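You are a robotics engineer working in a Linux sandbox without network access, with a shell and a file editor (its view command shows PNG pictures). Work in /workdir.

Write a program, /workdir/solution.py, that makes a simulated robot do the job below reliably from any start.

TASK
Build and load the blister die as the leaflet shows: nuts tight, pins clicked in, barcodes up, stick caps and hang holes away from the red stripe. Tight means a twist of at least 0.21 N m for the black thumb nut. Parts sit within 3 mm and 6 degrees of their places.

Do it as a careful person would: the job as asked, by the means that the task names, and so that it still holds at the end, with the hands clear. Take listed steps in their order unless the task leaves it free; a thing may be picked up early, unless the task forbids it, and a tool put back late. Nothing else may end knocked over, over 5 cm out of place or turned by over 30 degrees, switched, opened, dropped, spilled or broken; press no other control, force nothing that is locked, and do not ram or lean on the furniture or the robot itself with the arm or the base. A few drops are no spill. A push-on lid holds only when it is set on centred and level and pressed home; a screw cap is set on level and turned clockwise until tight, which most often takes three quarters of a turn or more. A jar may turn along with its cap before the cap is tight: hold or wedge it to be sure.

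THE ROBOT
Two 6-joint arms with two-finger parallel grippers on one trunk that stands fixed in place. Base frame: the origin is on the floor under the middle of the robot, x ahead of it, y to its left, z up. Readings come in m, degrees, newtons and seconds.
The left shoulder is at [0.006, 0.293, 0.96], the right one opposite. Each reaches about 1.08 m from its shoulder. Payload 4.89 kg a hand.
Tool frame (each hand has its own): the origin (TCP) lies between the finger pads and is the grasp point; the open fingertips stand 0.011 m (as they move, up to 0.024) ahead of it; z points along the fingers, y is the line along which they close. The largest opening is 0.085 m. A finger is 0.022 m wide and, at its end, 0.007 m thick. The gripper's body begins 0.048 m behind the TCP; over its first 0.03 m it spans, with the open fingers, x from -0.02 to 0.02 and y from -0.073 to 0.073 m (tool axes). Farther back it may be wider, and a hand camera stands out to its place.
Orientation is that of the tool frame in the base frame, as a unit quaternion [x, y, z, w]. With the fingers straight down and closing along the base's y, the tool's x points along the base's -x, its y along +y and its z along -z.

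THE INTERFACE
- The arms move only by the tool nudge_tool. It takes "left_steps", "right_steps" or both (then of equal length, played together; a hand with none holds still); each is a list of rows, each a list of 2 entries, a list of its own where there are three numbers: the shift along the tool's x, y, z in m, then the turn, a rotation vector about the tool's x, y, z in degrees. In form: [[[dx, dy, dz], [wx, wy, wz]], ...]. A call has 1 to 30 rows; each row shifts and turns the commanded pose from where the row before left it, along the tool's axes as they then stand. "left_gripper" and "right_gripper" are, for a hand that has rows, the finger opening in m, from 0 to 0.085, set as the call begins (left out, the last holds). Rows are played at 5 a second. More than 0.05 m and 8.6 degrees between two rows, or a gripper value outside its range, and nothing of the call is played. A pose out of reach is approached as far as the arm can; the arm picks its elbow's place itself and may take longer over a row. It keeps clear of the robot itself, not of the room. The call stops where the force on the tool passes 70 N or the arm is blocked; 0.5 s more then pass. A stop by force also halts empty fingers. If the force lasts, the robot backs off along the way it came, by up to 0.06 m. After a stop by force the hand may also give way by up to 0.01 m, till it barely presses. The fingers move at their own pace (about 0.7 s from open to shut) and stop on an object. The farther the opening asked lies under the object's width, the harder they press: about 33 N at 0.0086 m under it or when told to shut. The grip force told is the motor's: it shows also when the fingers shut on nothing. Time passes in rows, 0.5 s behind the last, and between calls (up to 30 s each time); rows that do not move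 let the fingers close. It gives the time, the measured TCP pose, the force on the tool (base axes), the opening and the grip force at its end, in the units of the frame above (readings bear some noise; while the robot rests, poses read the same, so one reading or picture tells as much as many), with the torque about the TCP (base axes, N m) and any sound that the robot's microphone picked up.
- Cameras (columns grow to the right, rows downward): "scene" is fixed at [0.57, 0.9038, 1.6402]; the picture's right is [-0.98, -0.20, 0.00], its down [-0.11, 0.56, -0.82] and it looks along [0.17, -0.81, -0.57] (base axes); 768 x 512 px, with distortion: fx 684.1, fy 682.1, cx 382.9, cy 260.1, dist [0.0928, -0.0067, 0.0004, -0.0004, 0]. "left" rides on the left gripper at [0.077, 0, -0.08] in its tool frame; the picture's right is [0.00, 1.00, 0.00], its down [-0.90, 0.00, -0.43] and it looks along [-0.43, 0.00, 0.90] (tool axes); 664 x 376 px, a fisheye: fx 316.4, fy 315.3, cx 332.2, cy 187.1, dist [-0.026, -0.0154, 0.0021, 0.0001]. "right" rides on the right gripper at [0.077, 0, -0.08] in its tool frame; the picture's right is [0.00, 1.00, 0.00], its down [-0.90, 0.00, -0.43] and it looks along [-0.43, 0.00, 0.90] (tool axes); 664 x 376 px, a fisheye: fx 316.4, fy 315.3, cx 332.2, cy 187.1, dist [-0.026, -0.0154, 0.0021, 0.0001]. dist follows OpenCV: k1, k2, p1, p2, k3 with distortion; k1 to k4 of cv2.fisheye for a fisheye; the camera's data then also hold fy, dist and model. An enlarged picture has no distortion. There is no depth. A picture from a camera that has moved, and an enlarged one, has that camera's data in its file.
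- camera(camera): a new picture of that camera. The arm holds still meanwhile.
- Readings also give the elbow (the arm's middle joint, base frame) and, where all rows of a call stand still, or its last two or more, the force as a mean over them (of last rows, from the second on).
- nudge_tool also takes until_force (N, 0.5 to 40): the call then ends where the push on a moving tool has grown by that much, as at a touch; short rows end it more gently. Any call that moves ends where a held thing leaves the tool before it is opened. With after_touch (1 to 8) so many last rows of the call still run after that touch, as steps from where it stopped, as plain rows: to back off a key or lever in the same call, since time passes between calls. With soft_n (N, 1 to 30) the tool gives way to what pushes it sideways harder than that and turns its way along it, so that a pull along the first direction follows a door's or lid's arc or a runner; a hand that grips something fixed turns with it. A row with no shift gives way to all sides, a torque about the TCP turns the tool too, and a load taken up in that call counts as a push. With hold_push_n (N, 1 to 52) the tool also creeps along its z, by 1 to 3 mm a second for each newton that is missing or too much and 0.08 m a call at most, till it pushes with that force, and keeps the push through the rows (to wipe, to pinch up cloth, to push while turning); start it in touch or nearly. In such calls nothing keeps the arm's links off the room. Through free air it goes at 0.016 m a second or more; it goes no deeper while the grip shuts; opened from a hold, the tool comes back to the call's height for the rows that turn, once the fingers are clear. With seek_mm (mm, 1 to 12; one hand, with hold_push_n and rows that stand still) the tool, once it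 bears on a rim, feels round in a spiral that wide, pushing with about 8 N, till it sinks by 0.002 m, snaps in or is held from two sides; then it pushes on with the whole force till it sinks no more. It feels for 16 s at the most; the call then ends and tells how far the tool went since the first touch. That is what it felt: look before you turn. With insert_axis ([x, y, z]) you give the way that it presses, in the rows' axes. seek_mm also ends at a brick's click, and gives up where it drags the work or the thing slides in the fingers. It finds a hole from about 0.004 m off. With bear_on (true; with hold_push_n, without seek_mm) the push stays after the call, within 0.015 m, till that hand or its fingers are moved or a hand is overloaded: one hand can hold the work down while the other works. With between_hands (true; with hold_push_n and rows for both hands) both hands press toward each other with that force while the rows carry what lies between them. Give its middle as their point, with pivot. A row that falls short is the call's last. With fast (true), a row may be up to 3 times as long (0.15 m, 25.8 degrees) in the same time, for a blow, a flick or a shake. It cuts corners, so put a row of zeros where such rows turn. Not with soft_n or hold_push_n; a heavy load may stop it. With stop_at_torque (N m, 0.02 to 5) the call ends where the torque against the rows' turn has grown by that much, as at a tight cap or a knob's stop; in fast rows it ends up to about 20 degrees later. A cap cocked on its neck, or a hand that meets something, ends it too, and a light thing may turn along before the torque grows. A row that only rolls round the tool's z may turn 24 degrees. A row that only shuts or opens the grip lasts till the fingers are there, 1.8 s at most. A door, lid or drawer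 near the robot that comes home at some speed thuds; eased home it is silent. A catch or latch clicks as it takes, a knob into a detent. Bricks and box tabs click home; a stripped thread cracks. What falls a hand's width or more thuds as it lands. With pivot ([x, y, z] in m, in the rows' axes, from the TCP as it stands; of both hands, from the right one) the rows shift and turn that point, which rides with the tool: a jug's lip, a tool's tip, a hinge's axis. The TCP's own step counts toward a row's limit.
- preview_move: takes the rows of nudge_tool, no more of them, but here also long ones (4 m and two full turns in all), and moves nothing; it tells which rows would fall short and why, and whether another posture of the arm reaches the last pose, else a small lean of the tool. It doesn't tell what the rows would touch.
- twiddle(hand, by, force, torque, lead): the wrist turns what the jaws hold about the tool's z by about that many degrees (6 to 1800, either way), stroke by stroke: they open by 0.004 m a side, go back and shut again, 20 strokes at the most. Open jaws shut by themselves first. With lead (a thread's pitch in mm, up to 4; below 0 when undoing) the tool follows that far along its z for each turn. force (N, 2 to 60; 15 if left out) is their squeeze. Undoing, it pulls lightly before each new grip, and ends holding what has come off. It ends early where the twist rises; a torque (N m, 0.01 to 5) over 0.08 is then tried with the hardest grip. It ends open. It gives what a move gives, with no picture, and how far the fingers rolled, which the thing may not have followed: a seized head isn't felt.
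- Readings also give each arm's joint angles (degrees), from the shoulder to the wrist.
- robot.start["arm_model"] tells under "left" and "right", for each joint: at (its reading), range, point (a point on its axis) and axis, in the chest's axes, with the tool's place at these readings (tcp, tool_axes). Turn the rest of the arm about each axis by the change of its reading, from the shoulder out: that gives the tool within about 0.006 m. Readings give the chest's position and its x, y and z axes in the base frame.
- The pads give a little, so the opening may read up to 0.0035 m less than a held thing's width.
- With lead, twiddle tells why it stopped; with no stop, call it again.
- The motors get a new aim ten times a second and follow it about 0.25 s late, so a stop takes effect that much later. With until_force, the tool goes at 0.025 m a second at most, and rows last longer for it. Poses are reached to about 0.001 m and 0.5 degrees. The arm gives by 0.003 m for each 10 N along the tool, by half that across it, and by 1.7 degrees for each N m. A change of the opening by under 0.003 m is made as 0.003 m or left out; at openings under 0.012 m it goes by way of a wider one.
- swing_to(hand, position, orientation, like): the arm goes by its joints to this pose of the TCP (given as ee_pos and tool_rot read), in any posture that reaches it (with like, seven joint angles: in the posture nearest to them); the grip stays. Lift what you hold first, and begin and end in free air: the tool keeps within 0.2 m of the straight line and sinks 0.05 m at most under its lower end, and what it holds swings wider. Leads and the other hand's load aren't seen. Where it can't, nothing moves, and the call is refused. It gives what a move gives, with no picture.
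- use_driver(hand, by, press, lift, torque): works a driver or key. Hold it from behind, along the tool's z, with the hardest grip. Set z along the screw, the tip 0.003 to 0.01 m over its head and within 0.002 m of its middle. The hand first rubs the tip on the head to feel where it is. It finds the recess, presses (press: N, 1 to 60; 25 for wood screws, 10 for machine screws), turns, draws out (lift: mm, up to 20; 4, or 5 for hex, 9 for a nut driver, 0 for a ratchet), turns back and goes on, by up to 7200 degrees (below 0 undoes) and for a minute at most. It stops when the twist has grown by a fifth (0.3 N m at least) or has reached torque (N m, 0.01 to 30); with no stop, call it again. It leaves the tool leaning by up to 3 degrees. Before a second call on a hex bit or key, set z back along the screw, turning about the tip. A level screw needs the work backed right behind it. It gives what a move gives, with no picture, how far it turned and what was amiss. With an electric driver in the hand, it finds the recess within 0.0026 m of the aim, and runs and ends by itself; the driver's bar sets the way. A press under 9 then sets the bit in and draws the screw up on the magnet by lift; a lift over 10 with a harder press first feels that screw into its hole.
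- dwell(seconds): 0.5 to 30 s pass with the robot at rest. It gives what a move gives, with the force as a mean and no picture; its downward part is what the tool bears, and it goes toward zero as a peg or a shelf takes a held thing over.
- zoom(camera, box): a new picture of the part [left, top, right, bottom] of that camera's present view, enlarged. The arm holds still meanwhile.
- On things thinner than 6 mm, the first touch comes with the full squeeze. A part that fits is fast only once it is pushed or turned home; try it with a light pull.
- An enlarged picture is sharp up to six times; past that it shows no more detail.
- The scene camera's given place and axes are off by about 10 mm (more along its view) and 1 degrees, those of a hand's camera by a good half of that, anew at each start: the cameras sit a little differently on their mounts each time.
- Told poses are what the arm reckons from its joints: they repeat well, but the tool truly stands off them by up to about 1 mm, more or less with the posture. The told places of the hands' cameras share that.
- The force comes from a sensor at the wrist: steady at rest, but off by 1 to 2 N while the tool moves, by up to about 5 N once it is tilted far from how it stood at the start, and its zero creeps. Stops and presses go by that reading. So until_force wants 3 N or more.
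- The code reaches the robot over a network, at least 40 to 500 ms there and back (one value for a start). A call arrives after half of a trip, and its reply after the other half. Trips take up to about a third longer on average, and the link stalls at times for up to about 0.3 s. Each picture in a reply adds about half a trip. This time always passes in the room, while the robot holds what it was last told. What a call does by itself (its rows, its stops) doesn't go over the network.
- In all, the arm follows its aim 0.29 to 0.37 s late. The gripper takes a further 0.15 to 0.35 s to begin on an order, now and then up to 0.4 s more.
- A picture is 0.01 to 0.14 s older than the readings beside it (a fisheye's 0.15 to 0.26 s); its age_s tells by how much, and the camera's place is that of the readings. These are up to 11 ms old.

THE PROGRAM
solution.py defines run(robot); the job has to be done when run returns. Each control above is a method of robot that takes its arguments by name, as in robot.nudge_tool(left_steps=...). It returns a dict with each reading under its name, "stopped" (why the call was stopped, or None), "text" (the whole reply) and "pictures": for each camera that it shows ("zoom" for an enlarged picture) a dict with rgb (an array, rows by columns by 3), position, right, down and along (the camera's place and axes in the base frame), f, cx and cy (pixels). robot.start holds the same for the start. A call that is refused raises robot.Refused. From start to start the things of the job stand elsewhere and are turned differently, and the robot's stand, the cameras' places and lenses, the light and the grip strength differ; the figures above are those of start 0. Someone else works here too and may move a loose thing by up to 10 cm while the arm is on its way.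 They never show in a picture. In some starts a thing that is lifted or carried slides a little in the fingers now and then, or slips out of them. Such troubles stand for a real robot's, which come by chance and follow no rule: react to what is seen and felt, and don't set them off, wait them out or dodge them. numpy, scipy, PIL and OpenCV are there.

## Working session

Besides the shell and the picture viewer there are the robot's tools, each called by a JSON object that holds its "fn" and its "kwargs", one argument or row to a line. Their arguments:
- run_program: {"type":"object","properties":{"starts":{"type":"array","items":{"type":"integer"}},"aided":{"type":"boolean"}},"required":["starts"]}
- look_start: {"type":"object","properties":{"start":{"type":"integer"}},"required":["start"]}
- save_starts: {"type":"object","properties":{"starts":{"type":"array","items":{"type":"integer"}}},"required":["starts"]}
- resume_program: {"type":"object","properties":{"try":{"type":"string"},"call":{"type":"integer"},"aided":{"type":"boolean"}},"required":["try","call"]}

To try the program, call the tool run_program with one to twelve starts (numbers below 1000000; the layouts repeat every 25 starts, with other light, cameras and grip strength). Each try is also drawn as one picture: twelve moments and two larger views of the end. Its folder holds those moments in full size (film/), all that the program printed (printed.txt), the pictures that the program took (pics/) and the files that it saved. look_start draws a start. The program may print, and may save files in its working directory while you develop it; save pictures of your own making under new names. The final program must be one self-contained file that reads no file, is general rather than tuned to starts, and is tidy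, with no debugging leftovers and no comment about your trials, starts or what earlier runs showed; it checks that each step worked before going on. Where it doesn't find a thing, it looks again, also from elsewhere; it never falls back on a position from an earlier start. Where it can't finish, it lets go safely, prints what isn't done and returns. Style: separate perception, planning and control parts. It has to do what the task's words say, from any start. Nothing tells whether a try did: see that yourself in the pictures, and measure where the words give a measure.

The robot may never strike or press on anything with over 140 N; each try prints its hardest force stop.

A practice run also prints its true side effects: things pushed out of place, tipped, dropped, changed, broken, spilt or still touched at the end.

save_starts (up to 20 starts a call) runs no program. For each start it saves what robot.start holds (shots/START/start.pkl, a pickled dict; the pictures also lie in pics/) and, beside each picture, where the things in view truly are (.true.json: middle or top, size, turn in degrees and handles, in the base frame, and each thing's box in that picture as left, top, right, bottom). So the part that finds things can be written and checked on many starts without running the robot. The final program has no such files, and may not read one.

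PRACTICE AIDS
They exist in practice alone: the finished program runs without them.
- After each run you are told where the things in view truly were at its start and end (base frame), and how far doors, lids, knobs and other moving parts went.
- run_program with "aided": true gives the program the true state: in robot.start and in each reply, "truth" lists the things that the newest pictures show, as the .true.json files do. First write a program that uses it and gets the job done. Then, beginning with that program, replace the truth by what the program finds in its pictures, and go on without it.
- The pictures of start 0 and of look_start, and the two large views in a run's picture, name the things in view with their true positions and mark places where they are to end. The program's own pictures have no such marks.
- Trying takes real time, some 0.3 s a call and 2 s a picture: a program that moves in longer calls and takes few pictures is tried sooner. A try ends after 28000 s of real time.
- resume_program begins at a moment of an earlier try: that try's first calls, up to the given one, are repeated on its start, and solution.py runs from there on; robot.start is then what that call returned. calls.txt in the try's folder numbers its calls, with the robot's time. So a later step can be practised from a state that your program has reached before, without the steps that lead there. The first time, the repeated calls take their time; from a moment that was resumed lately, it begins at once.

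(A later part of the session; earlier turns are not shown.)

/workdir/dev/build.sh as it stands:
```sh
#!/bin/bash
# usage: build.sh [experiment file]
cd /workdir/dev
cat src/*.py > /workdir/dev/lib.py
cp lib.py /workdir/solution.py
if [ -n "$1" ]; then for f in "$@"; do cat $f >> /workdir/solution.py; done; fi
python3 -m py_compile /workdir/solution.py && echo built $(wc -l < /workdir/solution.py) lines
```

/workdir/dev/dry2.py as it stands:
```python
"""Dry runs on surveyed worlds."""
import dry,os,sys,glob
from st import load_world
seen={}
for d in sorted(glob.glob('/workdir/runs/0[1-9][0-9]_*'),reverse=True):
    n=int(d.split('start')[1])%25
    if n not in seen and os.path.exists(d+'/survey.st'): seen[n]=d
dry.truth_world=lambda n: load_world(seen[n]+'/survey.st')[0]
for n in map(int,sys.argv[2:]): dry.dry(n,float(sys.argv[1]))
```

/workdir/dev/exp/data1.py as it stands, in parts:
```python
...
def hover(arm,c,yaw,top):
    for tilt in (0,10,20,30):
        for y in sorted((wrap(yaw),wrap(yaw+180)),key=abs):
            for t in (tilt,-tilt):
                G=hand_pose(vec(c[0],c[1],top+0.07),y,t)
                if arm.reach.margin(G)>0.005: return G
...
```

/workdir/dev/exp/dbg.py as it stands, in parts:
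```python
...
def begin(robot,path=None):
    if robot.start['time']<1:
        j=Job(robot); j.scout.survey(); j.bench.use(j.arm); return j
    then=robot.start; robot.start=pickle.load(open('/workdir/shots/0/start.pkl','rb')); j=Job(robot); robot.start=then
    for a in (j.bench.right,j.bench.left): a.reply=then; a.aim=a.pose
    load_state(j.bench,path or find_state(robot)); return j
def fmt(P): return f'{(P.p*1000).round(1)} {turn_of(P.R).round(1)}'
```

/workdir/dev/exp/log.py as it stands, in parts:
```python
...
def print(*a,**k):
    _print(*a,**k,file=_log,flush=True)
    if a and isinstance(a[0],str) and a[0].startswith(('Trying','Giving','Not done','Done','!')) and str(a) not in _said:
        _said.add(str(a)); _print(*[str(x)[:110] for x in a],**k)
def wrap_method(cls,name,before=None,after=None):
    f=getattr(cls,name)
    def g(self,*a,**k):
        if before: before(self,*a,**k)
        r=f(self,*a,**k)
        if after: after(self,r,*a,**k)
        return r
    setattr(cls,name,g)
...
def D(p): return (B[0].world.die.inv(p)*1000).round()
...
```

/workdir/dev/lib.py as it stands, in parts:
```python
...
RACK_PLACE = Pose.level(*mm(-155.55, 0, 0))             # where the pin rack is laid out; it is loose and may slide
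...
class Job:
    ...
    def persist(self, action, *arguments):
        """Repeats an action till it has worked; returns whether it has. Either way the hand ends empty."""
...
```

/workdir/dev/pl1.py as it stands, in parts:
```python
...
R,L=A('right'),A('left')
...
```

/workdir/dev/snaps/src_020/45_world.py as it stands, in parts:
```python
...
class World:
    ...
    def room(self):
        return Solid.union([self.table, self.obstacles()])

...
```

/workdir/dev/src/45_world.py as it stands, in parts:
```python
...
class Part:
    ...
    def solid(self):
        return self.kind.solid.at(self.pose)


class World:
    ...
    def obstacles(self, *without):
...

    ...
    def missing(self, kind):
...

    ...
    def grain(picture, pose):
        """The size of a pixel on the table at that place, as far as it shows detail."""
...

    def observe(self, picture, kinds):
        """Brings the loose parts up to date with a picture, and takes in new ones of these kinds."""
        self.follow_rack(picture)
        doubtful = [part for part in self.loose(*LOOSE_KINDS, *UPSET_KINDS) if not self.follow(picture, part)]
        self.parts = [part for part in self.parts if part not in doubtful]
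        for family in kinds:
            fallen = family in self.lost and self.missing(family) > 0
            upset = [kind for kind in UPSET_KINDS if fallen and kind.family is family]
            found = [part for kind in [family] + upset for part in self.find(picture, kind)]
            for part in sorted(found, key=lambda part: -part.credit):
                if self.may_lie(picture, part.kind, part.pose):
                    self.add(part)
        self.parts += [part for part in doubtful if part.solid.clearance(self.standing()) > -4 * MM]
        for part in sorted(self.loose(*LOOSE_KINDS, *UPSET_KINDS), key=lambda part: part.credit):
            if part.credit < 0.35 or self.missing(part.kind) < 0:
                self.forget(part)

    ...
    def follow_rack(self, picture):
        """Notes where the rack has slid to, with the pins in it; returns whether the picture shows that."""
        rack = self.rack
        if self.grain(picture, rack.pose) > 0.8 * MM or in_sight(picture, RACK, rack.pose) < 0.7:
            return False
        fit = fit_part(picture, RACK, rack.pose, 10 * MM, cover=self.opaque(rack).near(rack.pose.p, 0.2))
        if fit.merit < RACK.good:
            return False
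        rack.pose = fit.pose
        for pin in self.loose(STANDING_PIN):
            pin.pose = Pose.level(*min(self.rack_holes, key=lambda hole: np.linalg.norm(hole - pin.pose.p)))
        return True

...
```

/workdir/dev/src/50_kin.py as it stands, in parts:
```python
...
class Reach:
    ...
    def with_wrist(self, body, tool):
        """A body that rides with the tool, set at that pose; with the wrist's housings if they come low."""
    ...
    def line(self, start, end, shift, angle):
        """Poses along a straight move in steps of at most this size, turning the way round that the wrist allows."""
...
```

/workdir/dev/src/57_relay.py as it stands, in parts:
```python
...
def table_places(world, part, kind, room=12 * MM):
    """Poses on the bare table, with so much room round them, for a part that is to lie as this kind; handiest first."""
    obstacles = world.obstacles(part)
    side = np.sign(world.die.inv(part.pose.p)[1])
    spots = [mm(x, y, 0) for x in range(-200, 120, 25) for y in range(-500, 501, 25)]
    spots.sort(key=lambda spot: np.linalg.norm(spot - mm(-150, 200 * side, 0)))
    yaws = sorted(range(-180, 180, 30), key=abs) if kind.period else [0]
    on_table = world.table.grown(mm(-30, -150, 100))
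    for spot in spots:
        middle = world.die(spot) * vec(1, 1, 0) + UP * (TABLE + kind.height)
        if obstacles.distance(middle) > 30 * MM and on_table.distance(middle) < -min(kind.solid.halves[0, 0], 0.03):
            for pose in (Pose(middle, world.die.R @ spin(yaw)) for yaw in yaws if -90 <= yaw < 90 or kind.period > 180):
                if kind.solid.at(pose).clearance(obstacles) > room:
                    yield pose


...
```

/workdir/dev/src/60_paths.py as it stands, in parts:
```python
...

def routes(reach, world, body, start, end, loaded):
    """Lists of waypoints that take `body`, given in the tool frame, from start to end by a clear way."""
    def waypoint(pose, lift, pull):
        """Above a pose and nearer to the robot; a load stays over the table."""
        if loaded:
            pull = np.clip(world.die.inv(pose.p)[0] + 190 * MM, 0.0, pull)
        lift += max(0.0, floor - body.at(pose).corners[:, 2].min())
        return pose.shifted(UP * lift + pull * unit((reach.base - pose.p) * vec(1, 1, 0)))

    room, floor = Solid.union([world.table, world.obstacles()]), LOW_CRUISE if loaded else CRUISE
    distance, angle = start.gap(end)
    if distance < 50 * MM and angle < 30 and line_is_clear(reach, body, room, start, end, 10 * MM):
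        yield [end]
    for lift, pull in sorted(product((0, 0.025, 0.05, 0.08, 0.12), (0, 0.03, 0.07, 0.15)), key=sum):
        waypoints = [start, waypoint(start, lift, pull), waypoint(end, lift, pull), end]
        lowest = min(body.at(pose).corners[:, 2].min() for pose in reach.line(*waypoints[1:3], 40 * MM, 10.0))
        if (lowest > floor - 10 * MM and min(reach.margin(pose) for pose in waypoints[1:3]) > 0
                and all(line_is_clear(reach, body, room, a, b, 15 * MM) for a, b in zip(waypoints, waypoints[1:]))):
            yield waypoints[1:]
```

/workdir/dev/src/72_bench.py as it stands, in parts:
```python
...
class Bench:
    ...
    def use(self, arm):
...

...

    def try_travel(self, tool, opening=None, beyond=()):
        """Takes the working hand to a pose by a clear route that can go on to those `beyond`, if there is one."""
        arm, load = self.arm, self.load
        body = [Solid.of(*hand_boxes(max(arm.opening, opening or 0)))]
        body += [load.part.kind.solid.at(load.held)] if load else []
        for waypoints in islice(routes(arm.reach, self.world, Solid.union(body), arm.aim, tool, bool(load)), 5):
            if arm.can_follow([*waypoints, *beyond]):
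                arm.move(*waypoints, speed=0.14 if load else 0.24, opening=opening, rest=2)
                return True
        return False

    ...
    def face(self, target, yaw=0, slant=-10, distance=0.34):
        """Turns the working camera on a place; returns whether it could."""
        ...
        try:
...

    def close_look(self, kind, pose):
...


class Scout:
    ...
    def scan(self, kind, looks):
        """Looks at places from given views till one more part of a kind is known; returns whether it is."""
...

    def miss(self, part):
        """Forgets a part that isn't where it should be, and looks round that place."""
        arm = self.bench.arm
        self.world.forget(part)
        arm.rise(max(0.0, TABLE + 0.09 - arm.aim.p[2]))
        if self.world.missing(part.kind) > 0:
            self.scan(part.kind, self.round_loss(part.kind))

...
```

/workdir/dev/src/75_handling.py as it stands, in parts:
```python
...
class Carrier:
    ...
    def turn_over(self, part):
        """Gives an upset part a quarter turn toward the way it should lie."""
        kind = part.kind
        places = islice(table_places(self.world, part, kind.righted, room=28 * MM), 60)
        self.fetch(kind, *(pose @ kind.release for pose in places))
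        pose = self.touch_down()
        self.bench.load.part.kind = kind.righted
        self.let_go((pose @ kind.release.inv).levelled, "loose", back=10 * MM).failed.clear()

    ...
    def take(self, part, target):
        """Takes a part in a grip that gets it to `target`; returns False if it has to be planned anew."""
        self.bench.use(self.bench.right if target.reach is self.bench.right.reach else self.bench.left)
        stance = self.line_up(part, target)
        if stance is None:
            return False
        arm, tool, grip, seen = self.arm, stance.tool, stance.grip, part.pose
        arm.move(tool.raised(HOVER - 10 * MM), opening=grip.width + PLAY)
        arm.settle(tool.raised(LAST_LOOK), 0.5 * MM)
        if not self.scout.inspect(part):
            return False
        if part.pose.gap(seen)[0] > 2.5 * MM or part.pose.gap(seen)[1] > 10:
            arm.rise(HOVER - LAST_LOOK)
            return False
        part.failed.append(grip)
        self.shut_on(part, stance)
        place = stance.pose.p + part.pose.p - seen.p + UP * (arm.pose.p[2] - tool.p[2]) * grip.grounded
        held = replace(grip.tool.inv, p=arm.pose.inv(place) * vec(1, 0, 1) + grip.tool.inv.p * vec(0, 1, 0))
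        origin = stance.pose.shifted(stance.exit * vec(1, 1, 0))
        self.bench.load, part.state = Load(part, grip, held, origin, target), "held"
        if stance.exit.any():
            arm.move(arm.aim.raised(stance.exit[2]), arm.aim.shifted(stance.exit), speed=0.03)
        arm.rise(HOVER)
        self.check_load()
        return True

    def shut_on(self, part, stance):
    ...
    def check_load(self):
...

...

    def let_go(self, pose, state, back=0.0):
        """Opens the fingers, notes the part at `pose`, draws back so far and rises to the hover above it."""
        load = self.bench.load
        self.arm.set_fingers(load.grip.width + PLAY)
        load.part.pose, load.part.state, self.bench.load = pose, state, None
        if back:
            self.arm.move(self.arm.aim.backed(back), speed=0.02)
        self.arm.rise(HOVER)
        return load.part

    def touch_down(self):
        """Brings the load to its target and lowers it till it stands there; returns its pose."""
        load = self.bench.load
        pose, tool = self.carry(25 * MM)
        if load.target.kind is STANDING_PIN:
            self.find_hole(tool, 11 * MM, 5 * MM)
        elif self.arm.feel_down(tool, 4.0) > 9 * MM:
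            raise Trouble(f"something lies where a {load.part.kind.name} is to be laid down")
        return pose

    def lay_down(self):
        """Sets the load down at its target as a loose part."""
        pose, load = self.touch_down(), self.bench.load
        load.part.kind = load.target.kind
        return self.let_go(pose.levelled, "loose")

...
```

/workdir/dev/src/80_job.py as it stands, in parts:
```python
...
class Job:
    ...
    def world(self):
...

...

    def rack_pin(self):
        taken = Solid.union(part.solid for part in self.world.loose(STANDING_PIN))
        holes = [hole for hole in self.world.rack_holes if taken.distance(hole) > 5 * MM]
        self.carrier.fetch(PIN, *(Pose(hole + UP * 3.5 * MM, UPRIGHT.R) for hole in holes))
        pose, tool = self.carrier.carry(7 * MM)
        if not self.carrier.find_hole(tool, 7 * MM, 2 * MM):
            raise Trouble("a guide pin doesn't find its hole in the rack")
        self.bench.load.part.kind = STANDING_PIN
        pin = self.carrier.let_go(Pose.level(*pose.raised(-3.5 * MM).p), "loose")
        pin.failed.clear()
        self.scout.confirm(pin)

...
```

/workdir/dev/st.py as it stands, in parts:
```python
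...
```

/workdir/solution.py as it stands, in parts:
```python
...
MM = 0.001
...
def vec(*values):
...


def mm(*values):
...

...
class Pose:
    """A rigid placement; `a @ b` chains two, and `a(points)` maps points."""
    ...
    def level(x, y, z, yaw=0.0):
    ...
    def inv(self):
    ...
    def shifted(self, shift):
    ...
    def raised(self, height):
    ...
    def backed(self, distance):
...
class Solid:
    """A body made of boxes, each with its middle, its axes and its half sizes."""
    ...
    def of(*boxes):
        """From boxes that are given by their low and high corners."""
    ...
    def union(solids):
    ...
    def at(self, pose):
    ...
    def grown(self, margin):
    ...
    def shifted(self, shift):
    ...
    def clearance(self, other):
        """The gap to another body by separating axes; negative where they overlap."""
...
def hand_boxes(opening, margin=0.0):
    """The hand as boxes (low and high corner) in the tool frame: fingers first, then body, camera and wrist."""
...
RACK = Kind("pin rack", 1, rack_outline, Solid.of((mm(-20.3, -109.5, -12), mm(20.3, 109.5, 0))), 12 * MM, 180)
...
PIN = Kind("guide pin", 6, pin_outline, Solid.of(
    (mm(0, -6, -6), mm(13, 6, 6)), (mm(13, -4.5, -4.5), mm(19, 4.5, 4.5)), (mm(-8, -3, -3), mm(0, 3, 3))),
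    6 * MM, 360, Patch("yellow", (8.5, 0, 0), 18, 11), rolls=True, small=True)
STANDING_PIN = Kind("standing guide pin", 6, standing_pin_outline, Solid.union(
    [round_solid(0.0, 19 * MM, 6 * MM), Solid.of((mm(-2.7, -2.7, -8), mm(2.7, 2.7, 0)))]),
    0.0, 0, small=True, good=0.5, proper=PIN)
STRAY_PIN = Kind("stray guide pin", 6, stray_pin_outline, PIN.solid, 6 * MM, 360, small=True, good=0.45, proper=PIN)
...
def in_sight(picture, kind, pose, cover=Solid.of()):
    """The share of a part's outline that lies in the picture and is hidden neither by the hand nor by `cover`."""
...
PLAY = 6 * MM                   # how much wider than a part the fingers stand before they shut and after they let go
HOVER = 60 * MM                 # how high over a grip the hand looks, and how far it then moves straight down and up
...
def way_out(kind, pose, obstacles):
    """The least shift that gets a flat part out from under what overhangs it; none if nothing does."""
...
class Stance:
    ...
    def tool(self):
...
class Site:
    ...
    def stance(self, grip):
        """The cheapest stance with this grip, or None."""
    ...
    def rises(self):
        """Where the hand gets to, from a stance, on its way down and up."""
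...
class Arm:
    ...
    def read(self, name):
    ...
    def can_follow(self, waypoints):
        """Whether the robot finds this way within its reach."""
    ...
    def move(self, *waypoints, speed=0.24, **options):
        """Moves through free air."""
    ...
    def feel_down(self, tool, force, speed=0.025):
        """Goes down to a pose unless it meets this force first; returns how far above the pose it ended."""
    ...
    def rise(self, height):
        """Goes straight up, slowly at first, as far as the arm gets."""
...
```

```bash
cd /workdir/dev; cat > sub.py <<'E'
def sub(p,*pairs):
    s=open(p).read()
    for a,b in pairs:
        assert s.count(a)==1,(p,a,s.count(a))
        s=s.replace(a,b)
    open(p,'w').write(s)
E
python3 - <<'E'
from sub import sub
sub('src/45_world.py',('''        self.follow_rack(picture)
''',''),
('''        if self.grain(picture, rack.pose) > 0.8 * MM or in_sight(picture, RACK, rack.pose) < 0.7:
            return False
''',''))
sub('src/72_bench.py',
('''    def miss(self, part):''','''    def check_rack(self):
        """Looks where the rack is; each pin that goes in or out may shift it a little."""
        bench, rack = self.bench, self.world.rack
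        bench.use(bench.right)
        for view in self.CLOSE_VIEWS:
            if bench.face(rack.pose.p, *view) and self.world.follow_rack(bench.close_look(RACK, rack.pose)):
                return

    def miss(self, part):'''),
('''        if self.world.missing(part.kind) > 0:
            self.scan(''','''        if part.kind is STANDING_PIN:
            self.check_rack()
        if self.world.missing(part.kind) > 0:
            self.scan('''))
sub('src/80_job.py',('''    def rack_pin(self):
''','''    def rack_pin(self):
        self.scout.check_rack()
'''))
sub('src/75_handling.py',
('''"loose", back=10 * MM)''','''"loose", step=mm(0, 0, -10))'''),
('''        if stance.exit.any():
            arm.move(arm.aim.raised(stance.exit[2]), arm.aim.shifted(stance.exit), speed=0.03)
        arm.rise(HOVER)
        self.check_load()
        return True
''','''        self.lift(stance.exit)
        return True

    def lift(self, way_out):
        """Raises the load to the hover; one that would roll if it fell goes away from the table's edge as it rises."""
        arm, kind = self.arm, self.bench.load.part.kind
        if way_out.any():
            arm.move(arm.aim.raised(way_out[2]), arm.aim.shifted(way_out), speed=0.03)
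        way = inward_lift(arm.reach, self.world, self.bench.body(), arm.aim) if kind.rolls else None
        if way and arm.can_follow(way):
            arm.move(way[0], speed=0.05)
            arm.move(way[1], speed=0.12, rest=2)
        else:
            arm.rise(HOVER)
        self.check_load()
'''),
('''    def let_go(self, pose, state, back=0.0):
        """Opens the fingers, notes the part at `pose`, draws back so far and rises to the hover above it."""''',
'''    def let_go(self, pose, state, step=None):
        """Opens the fingers, notes the part at `pose`, takes a step in the tool's axes and rises to the hover."""'''),
('''        if back:
            self.arm.move(self.arm.aim.backed(back), speed=0.02)''','''        if step is not None:
            self.arm.move(self.arm.aim @ Pose.level(*step), speed=0.02)'''),
('''        elif self.arm.feel_down(tool, 4.0) > 9 * MM:''','''        elif self.arm.feel_down(tool, 4.0) > (15 if load.part.kind is STRAY_PIN else 9) * MM:'''),
('''        """Sets the load down at its target as a loose part."""
        pose, load = self.touch_down(), self.bench.load
        load.part.kind = load.target.kind
        return self.let_go(pose.levelled, "loose")''','''        """Sets the load down at its target as a loose part. A stray pin that was found on end is pushed over."""
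        pose, load = self.touch_down(), self.bench.load
        on_end = load.part.kind is STRAY_PIN and load.target.kind is PIN and abs(load.part.pose.R[2, 0]) > 0.9
        load.part.kind = load.target.kind
        return self.let_go(pose.levelled, "loose", step=mm(0, 9, 0) if on_end else None)'''))
sub('src/72_bench.py',
('''    def try_travel(self, tool, opening=None, beyond=()):
        """Takes the working hand to a pose by a clear route that can go on to those `beyond`, if there is one."""
        arm, load = self.arm, self.load
        body = [Solid.of(*hand_boxes(max(arm.opening, opening or 0)))]
        body += [load.part.kind.solid.at(load.held)] if load else []
        for waypoints in islice(routes(arm.reach, self.world, Solid.union(body), arm.aim, tool, bool(load)), 5):
''','''    def body(self, opening=None):
        """The working hand, at least so far open, with its load, in the tool frame."""
        load = [self.load.part.kind.solid.at(self.load.held)] if self.load else []
        return Solid.union([Solid.of(*hand_boxes(max(self.arm.opening, opening or 0))), *load])

    def try_travel(self, tool, opening=None, beyond=()):
        """Takes the working hand to a pose by a clear route that can go on to those `beyond`, if there is one."""
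        arm, load = self.arm, self.load
        for waypoints in islice(routes(arm.reach, self.world, self.body(opening), arm.aim, tool, bool(load)), 5):
'''))
sub('src/60_paths.py',
('''def routes(reach''','''def inward_lift(reach, world, body, tool):
    """Two waypoints that take `body` up from near the table's edge and away from it; None if there is no room."""
    inward = -125 * MM - world.die.inv(tool.p)[0]
    way = [tool.raised(15 * MM), tool.raised(HOVER).shifted(inward * world.die.R[:, 0])]
    gaps = (reach.with_wrist(body, pose).clearance(world.obstacles()) for pose in reach.line(*way, 10 * MM, 6.0))
    return way if inward > 20 * MM and min(map(reach.margin, way)) > 3 * MM and min(gaps) > 6 * MM else None


def routes(reach'''))
sub('src/57_relay.py',
('''    on_table = world.table.grown(mm(-30, -150, 100))
''','''    on_table = world.table.grown(mm(-30, -150, 100))
    from_edge = 30 * MM if kind.rolls else min(kind.solid.halves[0, 0], 30 * MM)
'''),
('''< -min(kind.solid.halves[0, 0], 0.03):''','''< -from_edge:'''))
E
./build.sh; awk 'length>120' /workdir/solution.py; cat src/50_kin.py | sed -n 30,64p; cat dry.py
```

```text
built 2387 lines
    def with_wrist(self, body, tool):
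        """A body that rides with the tool, set at that pose; with the wrist's housings if they come low."""
        if tool.lean < 35:
            return body.at(tool)
        middle, link, swing = self.wrist(tool)
        inward = -self.sign * heading(swing + 90)
        housings = self.HOUSINGS.at(Pose(middle, np.stack([link, inward, cross(link, inward)], 1)))
        return Solid.union([body.at(tool), housings])

    def margin(self, tool):
        """How far the pose lies inside the arm's reach; negative outside it, past the wrist's stop or straight."""
        stretch, roll, swing = self.solve(tool)
        bend = np.linalg.norm(cross(tool.R[:, 2], heading(swing + 90)))
        return min(self.STRETCH - stretch, stretch - self.FOLD, (self.ROLL_LIMIT - abs(roll)) * 2 * MM,
                   (bend - self.WRIST_BEND) * 0.2)

    def split(self, tool):
        """An orientation as a lean from straight down and a yaw that doesn't wrap at the wrist's stop."""
        axis = tool.R[:, 2]
        hinge = cross(-UP, axis)
        lean = hinge / max(np.linalg.norm(hinge), 1e-9) * np.degrees(np.arctan2(np.linalg.norm(hinge), -axis[2]))
        yaw = bearing((turn(-lean) @ tool.R @ HAND_DOWN)[:, 0])
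        _, roll, swing = self.solve(tool)
        return lean, swing + roll + wrap(yaw - swing - roll)

    def line(self, start, end, shift, angle):
        """Poses along a straight move in steps of at most this size, turning the way round that the wrist allows."""
        (lean0, yaw0), (lean1, yaw1) = self.split(start), self.split(end)
        least = max(start.gap(end)[0] / shift, np.hypot(np.linalg.norm(lean1 - lean0), yaw1 - yaw0) / angle)
        for steps in count(int(least) + 1):
            poses = [Pose(start.p + t * (end.p - start.p),
                          turn(lean0 + t * (lean1 - lean0)) @ spin(yaw0 + t * (yaw1 - yaw0)) @ HAND_DOWN)
                     for t in np.arange(1, steps + 1) / steps]
            if all(a.gap(b)[1] <= angle for a, b in zip([start] + poses, poses)):
                return poses
"""Kinematic dry run of the whole job on truth layouts, with perception stubbed out."""
from pl1 import *
import copy,random,traceback
class Fake:
    class Refused(Exception): pass
    def __init__(s):
        s.start=START; s.t=0; s.width=None; s.twist=0; s.calls=0; s.snap=False
        s.P={k:Pose(np.array(START[k+'_ee_pos']),Rotation.from_quat(START[k+'_tool_rot']).as_matrix()) for k in ('left','right')}; s.o={k:0.085 for k in s.P}; s.g={k:0 for k in s.P}
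    def nudge_tool(s,**k):
        side='left' if 'left_steps' in k else 'right'; rows=k[side+'_steps']; assert 1<=len(rows)<=30
        for d,w in rows:
            assert np.linalg.norm(d)<=0.05 and (np.linalg.norm(w)<=8.6 or np.linalg.norm(w[:2])<1e-3 and abs(w[2])<=24),(d,w)
            s.P[side]=s.P[side]@Pose(np.array(d),turn(np.array(w)))
            if s.job.world and s.job.bench.arm.side==side:
                b=s.job.bench; gap=Solid.of(*hand_boxes(s.o[side])).at(s.P[side]).clearance(Solid.union([b.world.table,b.world.obstacles(*[p for p in b.world.parts if p.solid.distance(s.P[side].p)<0.03])]))
                if gap<-0.002: s.hits.append((round(s.t),round(gap*1000)))
        if side+'_gripper' in k:
            o=k[side+'_gripper']
            if s.width and o<s.width: s.o[side],s.g[side]=s.width,30
            else: s.o[side],s.g[side]=o,0
        s.t+=0.2*len(rows)+0.9; s.calls+=1
        if s.g[side] and s.job.bench.load and random.random()<s.slip: s.g[side]=0; s.o[side]=0.001; s.width=None; s.drop(s.job.bench.load.part)
        r=dict(START,time=s.t,stopped=None,text='heard: snap' if s.o[side]==0 else '')
        for q in s.P:
            r[q+'_ee_pos']=s.P[q].p; r[q+'_tool_rot']=Rotation.from_matrix(s.P[q].R).as_quat(); r[q+'_grip_width']=s.o[q]; r[q+'_finger_force']=s.g[q]; r[q+'_ft_torque']=[0,0,0.5*(s.g[q]>0)]
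        return r
    def drop(s,part):
        L=s.job.bench.load; kind=part.kind
        if kind.family is PIN and random.random()<0.7:
            p=(s.job.arm.pose@L.held).p if s.job.bench.arm is s.job.arm else L.origin.p; a=heading(random.uniform(0,360))
            q=s.job.world.pin_at(vec(*p[:2],s.job.world.standing().top(vec(*p[:2],0.8))+0.006),a); s.hidden.append(q); print('   drop at',(s.job.world.die.inv(q.pose.p)*1000).round(),q.kind.name)
        else: s.hidden.append(Part(kind,L.origin.levelled))
    def preview_move(s,**k): return dict(text='every row is in reach')
def dry(seed,slip=0.0):
    random.seed(seed); r=Fake(); r.slip=slip; r.hidden=[]; r.hits=[]; job=r.job=Job(r)
    def survey(): job.bench.left.move(job.bench.parking(job.bench.left)); W=job.bench.world=truth_world(seed%25); n=Part(NUT,W.die@Pose.level(-0.1,-0.3,0.004)); n.pose=next(table_places(W,n,NUT)); W.parts+=[n]*W.missing(NUT)
    job.scout.survey=survey
    Arm.look=lambda a,points=None: type('P',(),dict(tool=a.pose,pose=a.pose@a.lens.mount,f=1000))()
    def refit(W,p,part): return Fit(part.pose,float(part in W.parts),1.0)
    World.refit=refit; lib.fit_load=lambda p,k,pose,sq: pose
    def observe(W,p,k): W.parts+=r.hidden; r.hidden.clear()
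    World.observe=observe; World.unexplained_brass=lambda W,p: []
    def shut(c,part,stance,f=_shut): r.width=stance.grip.width; f(c,part,stance)
    def regrip(j,*a,f=_regrip): r.width=0.0275; return f(j,*a)
    def let_go(c,*a,f=_let): r.width=None; return f(c,*a)
    def tighten(j,*a,f=_tight): f(j,*a); r.width=None
    Carrier.shut_on,Job.regrip,Carrier.let_go,Job.tighten=shut,regrip,let_go,tighten
    def lay(c,f=_lay):
        L=c.bench.load
        if L.part.kind.family is not PIN: r.moved.append((L.part.kind.name[-5:],*(c.world.die.inv(L.origin.p)*1000).round()[:2].astype(int).tolist(),*(c.world.die.inv(L.target.pose.p)*1000).round()[:2].astype(int).tolist()))
        return f(c)
    Carrier.lay_down=lay; r.moved=[]
    t0=time.time(); undone=job.work(); job.persist(job.bench.park)
    print(seed,'undone',undone[:1],f'sim {r.t:.0f}s calls {r.calls} cpu {time.time()-t0:.0f}s hits',r.hits[:6],[m for m in r.moved if m[0]!='board'],flush=True)
_lay=Carrier.lay_down
_shut,_regrip,_let,_tight=Carrier.shut_on,Job.regrip,Carrier.let_go,Job.tighten
if __name__=='__main__':
    for s in map(int,sys.argv[2:]): dry(s,float(sys.argv[1]))
```

```bash
cd /workdir/dev; python3 - <<'E'
from sub import sub
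sub('src/75_handling.py',('''step=mm(0, 9, 0) if on_end else None)''','''step=vec(0, load.grip.width + PLAY, 0) / 2 if on_end else None)'''))
sub('src/60_paths.py',('''    inward = -125 * MM - world.die.inv(tool.p)[0]
''','''    inward, room = -125 * MM - world.die.inv(tool.p)[0], world.obstacles()
'''),('clearance(world.obstacles()) for pose in reach.line(*way','clearance(room) for pose in reach.line(*way'))
E
./build.sh;  awk 'length>120' /workdir/solution.py
sed -i 's/    World.observe=observe;/    World.follow_rack=lambda W,p: True; World.observe=observe;/; s/def let_go(c,\*a,f=_let): r.width=None; return f(c,\*a)/def let_go(c,*a,f=_let,**k): r.width=None; return f(c,*a,**k)/' dry.py
ls /workdir/runs/032_start212/*.st; grep -n "^= " /workdir/runs/032_start212/log.txt; cat exp/r1.py; head -5 /workdir/runs/032_start212/calls.txt; grep -n -B3 -A3 "Giving up" /workdir/runs/032_start212/log.txt | cut -c1-150
```

```text
built 2387 lines
/workdir/runs/032_start212/survey.st
/workdir/runs/032_start212/t0103.st
/workdir/runs/032_start212/t0208.st
/workdir/runs/032_start212/t0246.st
/workdir/runs/032_start212/t0284.st
/workdir/runs/032_start212/t0328.st
/workdir/runs/032_start212/t1432.st
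/workdir/runs/032_start212/t1471.st
/workdir/runs/032_start212/t1507.st
/workdir/runs/032_start212/t1542.st
/workdir/runs/032_start212/t1700.st
/workdir/runs/032_start212/t1877.st
/workdir/runs/032_start212/t2402.st
/workdir/runs/032_start212/t2407.st
2:= g True 103.9 pic 25
17:= rack_pins True 208.2 pic 30
25:= rack_pins True 246.4 pic 33
33:= rack_pins True 284.4 pic 36
41:= rack_pins True 328.8 pic 39
248:= rack_pins False 1432.0 pic 170
249:= clear_round_die True 1432.0 pic 170
257:= set_riser True 1471.1 pic 174
265:= set_riser True 1507.0 pic 178
273:= set_board True 1542.1 pic 182
290:= screw_on_nut True 1700.0 pic 185
312:= screw_on_nut True 1877.3 pic 189
413:= click_in_pin False 2402.9 pic 250
414:= park True 2407.6 pic 250

def run(robot):
    job=begin(robot); W=job.world; c=job.carrier
    def upset_riser():
        p=min(W.loose(RISER),key=lambda p:W.die.inv(p.pose.p)[1]); p.kind=TIPPED_RISER; c.turn_over(p); W.forget(p)
    def upset_nut():
        p=W.loose(NUT)[0]; p.kind=UPTURNED_NUT; p.pose=p.pose.raised(-8*MM); c.turn_over(p); job.scout.sits(p); c.turn_over(p); W.forget(p)
    def right_nut():
        job.scout.search(NUT); print('! found',[(p.kind.name,D(p.pose.p)) for p in W.parts if p.kind.family is NUT])
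    print('!',job.persist(upset_riser))
    print('!',job.persist(upset_nut))
    print('!',job.persist(right_nut))
    job.persist(job.scout.search,RISER); print('! found',[(p.kind.name,D(p.pose.p)) for p in W.parts if p.kind.family is RISER])
    for name,m,place in job.steps()[:5]:
        ok=job.persist(m,place); print('!',name,ok)
        if not ok: break
    job.persist(job.bench.park)
1 3.0 s nudge_tool
2 6.4 s nudge_tool
3 6.7 s zoom
4 9.9 s preview_move
5 11.7 s nudge_tool
243-  pin_at [-171.  182.   -0.] [ 0.   -0.01 -1.  ] stray guide pin
244-  scan guide pin True pic 169 1427.8
245-  take: plan anew 1427.8 169
246:Giving up: no guide pin could be taken
247-recover right [-137.  183.  119.]  False
248-= rack_pins False 1432.0 pic 170
249-= clear_round_die True 1432.0 pic 170
--
408-  pin_at [-142.  200.    4.] [0.01 0.01 1.  ] stray guide pin
409-  scan guide pin True pic 249 2398.6
410-  take: plan anew 2398.6 249
411:Giving up: no guide pin could be taken
412-recover right [-108.  201.  119.]  False
413-= click_in_pin False 2402.9 pic 250
414-= park True 2407.6 pic 250
```

```bash
cd /workdir/dev; awk '$2>1430.5 && $2<1436' /workdir/runs/032_start212/calls.txt; cat > exp/x1.py <<'E'

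def run(robot):
    job=begin(robot,'/workdir/runs/032_start212/t1432.st'); W=job.world
    print('!',[(p.kind.name,D(p.pose.p),p.pose.R[:,0].round(1)) for p in W.parts if p.kind.family is PIN])
    print('!',job.persist(job.rack_pins,6))
    print('!',[(p.kind.name,D(p.pose.p)) for p in W.parts if p.kind.family is PIN])
    job.scout.check_rack()
    job.persist(job.bench.park)
E
cat >> exp/log.py <<'E'
wrap_method(World,'follow_rack',after=lambda W,r,p: print('  rack',r,fmt((W.die@RACK_PLACE).inv@W.rack.pose)))
_inward=inward_lift
def inward_lift(*a):
    r=_inward(*a)
    if r: print('  inward lift',D(r[0].p),D(r[1].p))
    return r
E
./build.sh exp/dbg.py exp/log.py exp/x1.py; (time python3 dry2.py 0.0 0 1 2 3 4) 2>&1 | tail -12
```

```text
902 1430.7 s nudge_tool
903 1432.0 s nudge_tool
904 1432.3 s zoom
905 1433.5 s preview_move
built 2527 lines
0 undone [] sim 1037s calls 522 cpu 19s hits [] []
1 undone [] sim 1053s calls 535 cpu 32s hits [] [('b nut', -99, -25, -25, -400)]
2 undone [] sim 1015s calls 519 cpu 30s hits [] []
3 undone [] sim 1019s calls 521 cpu 25s hits [] []
4 undone [] sim 989s calls 495 cpu 11s hits [] []

real	1m58.485s
user	1m58.577s
sys	0m0.060s
```

{"fn": "resume_program", "kwargs": {
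  "try": "032_start212",
  "call": 904
}}

```text
start 212: the program ran to its end; ended at 1644 s after 134 calls; force stops 0; side effects: none; picture: runs/033_start212/film.png
truly, at the start (base frame, m): nest board middle [0.851, 0.06, 0.765], turned -90.0 degrees; riser bar middle [0.663, 0.142, 0.752], turned 144.0 degrees; trial blister middle [0.854, -0.737, 0.755], turned -115.0 degrees; trial glue stick middle [0.703, -0.735, 0.752], turned -21.0 degrees; trial card middle [0.787, -0.493, 0.758], turned -99.0 degrees; riser bar middle [0.668, -0.035, 0.752], turned 32.0 degrees; trial blister middle [0.637, -0.536, 0.755], turned -172.0 degrees; trial glue stick middle [0.672, -0.401, 0.752], turned -77.0 degrees; trial card middle [0.847, -0.596, 0.758], turned -95.0 degrees; guide pin middle [0.583, -0.014, 0.746], turned 72.0 degrees; guide pin middle [0.748, -0.108, 0.746], turned 64.0 degrees; guide pin middle [0.845, -0.4, 0.746], turned 79.0 degrees; guide pin middle [0.939, -0.381, 0.746], turned 175.0 degrees; guide pin middle [0.96, -0.239, 0.746], turned -36.0 degrees; guide pin middle [0.695, -0.247, 0.746], turned 75.0 degrees; black thumb nut middle [0.705, -0.173, 0.748], turned 40.0 degrees
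truly, at the end (base frame, m): nest board middle [0.851, 0.06, 0.765], turned -90.0 degrees; riser bar middle [0.663, 0.142, 0.752], turned 144.0 degrees; trial blister middle [0.854, -0.737, 0.755], turned -115.0 degrees; trial glue stick middle [0.703, -0.735, 0.752], turned -21.0 degrees; trial card middle [0.787, -0.493, 0.758], turned -99.0 degrees; riser bar middle [0.668, -0.035, 0.752], turned 32.0 degrees; trial blister middle [0.637, -0.536, 0.755], turned -172.0 degrees; trial glue stick middle [0.672, -0.401, 0.752], turned -77.0 degrees; trial card middle [0.847, -0.596, 0.758], turned -95.0 degrees; guide pin middle [0.648, -0.23, 0.758], turned 87.0 degrees; guide pin middle [0.648, -0.266, 0.758], turned 156.0 degrees; guide pin middle [0.646, -0.194, 0.758], turned 122.0 degrees; guide pin middle [0.649, -0.302, 0.758], turned -143.0 degrees; guide pin middle [0.644, -0.158, 0.758], turned 44.0 degrees; guide pin middle [0.651, -0.339, 0.758], turned 32.0 degrees; black thumb nut middle [0.705, -0.173, 0.748], turned 40.0 degrees
! [('standing guide pin', array([-156.,  -54.,    0.]), array([1., 0., 0.])), ('standing guide pin', array([-156
! True
! [('standing guide pin', array([-156.,  -52.,    0.])), ('standing guide pin', array([-155.,  -88.,    0.])), (
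```

```bash
cd /workdir/dev; cut -c1-170 /workdir/runs/033_start212/log.txt
```

```text
! [('standing guide pin', array([-156.,  -54.,    0.]), array([1., 0., 0.])), ('standing guide pin', array([-156.,  -90.,    0.]), array([1., 0., 0.])), ('standing guide 
  rack True [-2.   1.8  0. ] [0.  0.  1.7]
  seen 2 guide pin [ 0.7 -0.7  0. ] -0.3 (1.00 1.00)
  seen 3 guide pin [-0.   0.1  0. ] -0.2 (1.00 1.00)
take guide pin right t=1448.1 pic=3 at [  39. -155.   -6.] yaw 78 lean 0 w 11.8 cost 1.0+0.5 
  feel t=1451.0 d=[0.5 0.5 2. ] r=[-0.1  0.2  0.3] w=17.9 g=0.0 F=[ 0.2 -1.   0.7]
  shut w=12.0 g=42.6
lay down at [-100. -300.   -6.]
  feel t=1466.7 d=[ 0.1 -0.2  0.3] r=[-0.1  0.3 -0.3] w=12.0 g=42.8 F=[ 0.4 -1.2  0.1]
  seen 4 guide pin [-0.   3.9  0. ] 0.1 (0.99 1.00)
  seen 5 guide pin [-0.1 -0.   0. ] -0.3 (1.00 1.00)
take guide pin right t=1480.7 pic=5 at [-102. -303.   -6.] yaw 150 lean 16 w 11.8 cost 0.0+0.1 
  feel t=1483.3 d=[-0.9  0.5  1.6] r=[0.  0.1 0. ] w=17.9 g=0.1 F=[ 0.9 -0.6  2. ]
  shut w=11.5 g=42.9
  feel t=1502.1 d=[-0.7 -0.1  0.4] r=[-0.1 -0.4 -0.2] w=11.5 g=43.0 F=[ 1.6 -0.4  0.7]
  seen 6 standing guide pin [-0.6 -0.6  0. ] 0.0 (0.96 0.63)
  rack True [-2.1  1.8  0. ] [0.  0.  1.6]
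  seen 8 stray guide pin [-0.9  0.4 -0. ] -1.2 (0.95 1.00)
  seen 9 stray guide pin [ 2.7  1.5 -0. ] -4.3 (1.00 1.00)
  seen 10 stray guide pin [-1.5 -0.7  0. ] 1.2 (0.90 1.00)
take stray guide pin left t=1534.1 pic=10 at [-170.  182.    8.] yaw -167 lean 0 w 11.8 cost 1.0+0.2 
  feel t=1536.7 d=[-0.8 -0.3 -0. ] r=[-0.   0.5 -0.1] w=17.3 g=0.1 F=[-0.6  0.4  0. ]
  shut w=12.0 g=43.0
lay down at [-175.  175.   -6.]
  feel t=1553.4 d=[ 0.3 -0.9  4.1] r=[0.2 0.2 0.3] w=12.0 g=42.6 F=[-0.1  0.7  0.1]
  seen 11 guide pin [0. 0. 0.] 0.0 (0.00 1.00)
  forget guide pin loose [-175.  175.   -6.] pic 11
  examine [-188.  179.   -8.] pic 12
  pin_at [-188.  179.   -6.] [-0.72  0.69 -0.  ] guide pin
  scan guide pin True pic 16 1594.5
  take: plan anew 1594.5 16
  seen 17 guide pin [-0.  -0.5  0. ] 0.2 (0.99 1.00)
  seen 18 guide pin [ 0.  -0.2  0. ] -0.0 (0.95 1.00)
take guide pin right t=1606.8 pic=18 at [-181.  174.   -6.] yaw 137 lean 16 w 11.8 cost 0.0+0.4 
  feel t=1609.7 d=[ 0.3 -0.8  1.8] r=[-0.2  0.   0.5] w=17.9 g=0.0 F=[ 0.7 -0.4  0.8]
  shut w=12.0 g=42.4
  inward lift [-192.  183.   30.] [-125.  183.   75.]
  feel t=1628.9 d=[ 0.2 -0.5  0. ] r=[-0.  -0.3  0.2] w=12.0 g=42.9 F=[1.  0.1 0.9]
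  seen 19 standing guide pin [-0.3 -0.1  0. ] 0.0 (0.96 0.61)
= rack_pins True 1633.6 pic 19
! True
! [('standing guide pin', array([-156.,  -52.,    0.])), ('standing guide pin', array([-155.,  -88.,    0.])), ('standing guide pin', array([-157.,  -16.,    0.])), ('sta
  rack True [-1.9  2.5  0. ] [0.  0.  1.6]
= park True 1643.6 pic 20
```

```bash
cd /workdir/dev; ./build.sh; (python3 dry2.py 0.0 5 6 7 8 9 10 11 12 13 14 > /tmp/d1.txt 2>&1 &) ; python3 dry2.py 0.0 15 16 17 18 19 20 21 22 23 24 > /tmp/d2.txt 2>&1; sleep 20; cat /tmp/d1.txt /tmp/d2.txt | cut -c1-170
```

```text
built 2387 lines
5 undone [] sim 1066s calls 538 cpu 16s hits [] [('stick', -93, -148, -175, -300)]
6 undone [] sim 1007s calls 508 cpu 28s hits [] []
7 undone [] sim 1000s calls 507 cpu 27s hits [] []
8 undone [] sim 1049s calls 532 cpu 25s hits [] []
9 undone [] sim 1095s calls 550 cpu 23s hits [] [('b nut', 110, 40, -175, 200)]
10 undone [] sim 1078s calls 548 cpu 33s hits [] [('card', 40, -217, 73, -208)]
11 undone [] sim 1021s calls 519 cpu 24s hits [] [('b nut', 115, 111, -125, 250)]
12 undone [] sim 1024s calls 520 cpu 24s hits [] []
13 undone [] sim 1010s calls 507 cpu 22s hits [] []
14 undone [] sim 1049s calls 533 cpu 34s hits [] []
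15 undone [] sim 989s calls 506 cpu 32s hits [] []
16 undone [] sim 1055s calls 533 cpu 32s hits [] [('b nut', 138, 100, -125, 225)]
17 undone [] sim 1020s calls 520 cpu 23s hits [] []
18 undone [] sim 1064s calls 536 cpu 26s hits [] []
19 undone [] sim 1026s calls 520 cpu 24s hits [] [('b nut', 120, 91, -50, 225)]
20 undone [] sim 1050s calls 535 cpu 23s hits [] []
21 undone [] sim 1059s calls 544 cpu 35s hits [] []
22 undone [] sim 1031s calls 521 cpu 24s hits [] []
23 undone [] sim 1009s calls 508 cpu 18s hits [] []
24 undone [] sim 966s calls 492 cpu 14s hits [] [('ister', 130, -110, -150, -350)]
```

```bash
cd /workdir/dev; rm -rf snaps/src_034; cp -r src snaps/src_034; ./build.sh exp/dbg.py exp/log.py
```

```text
built 2519 lines
```

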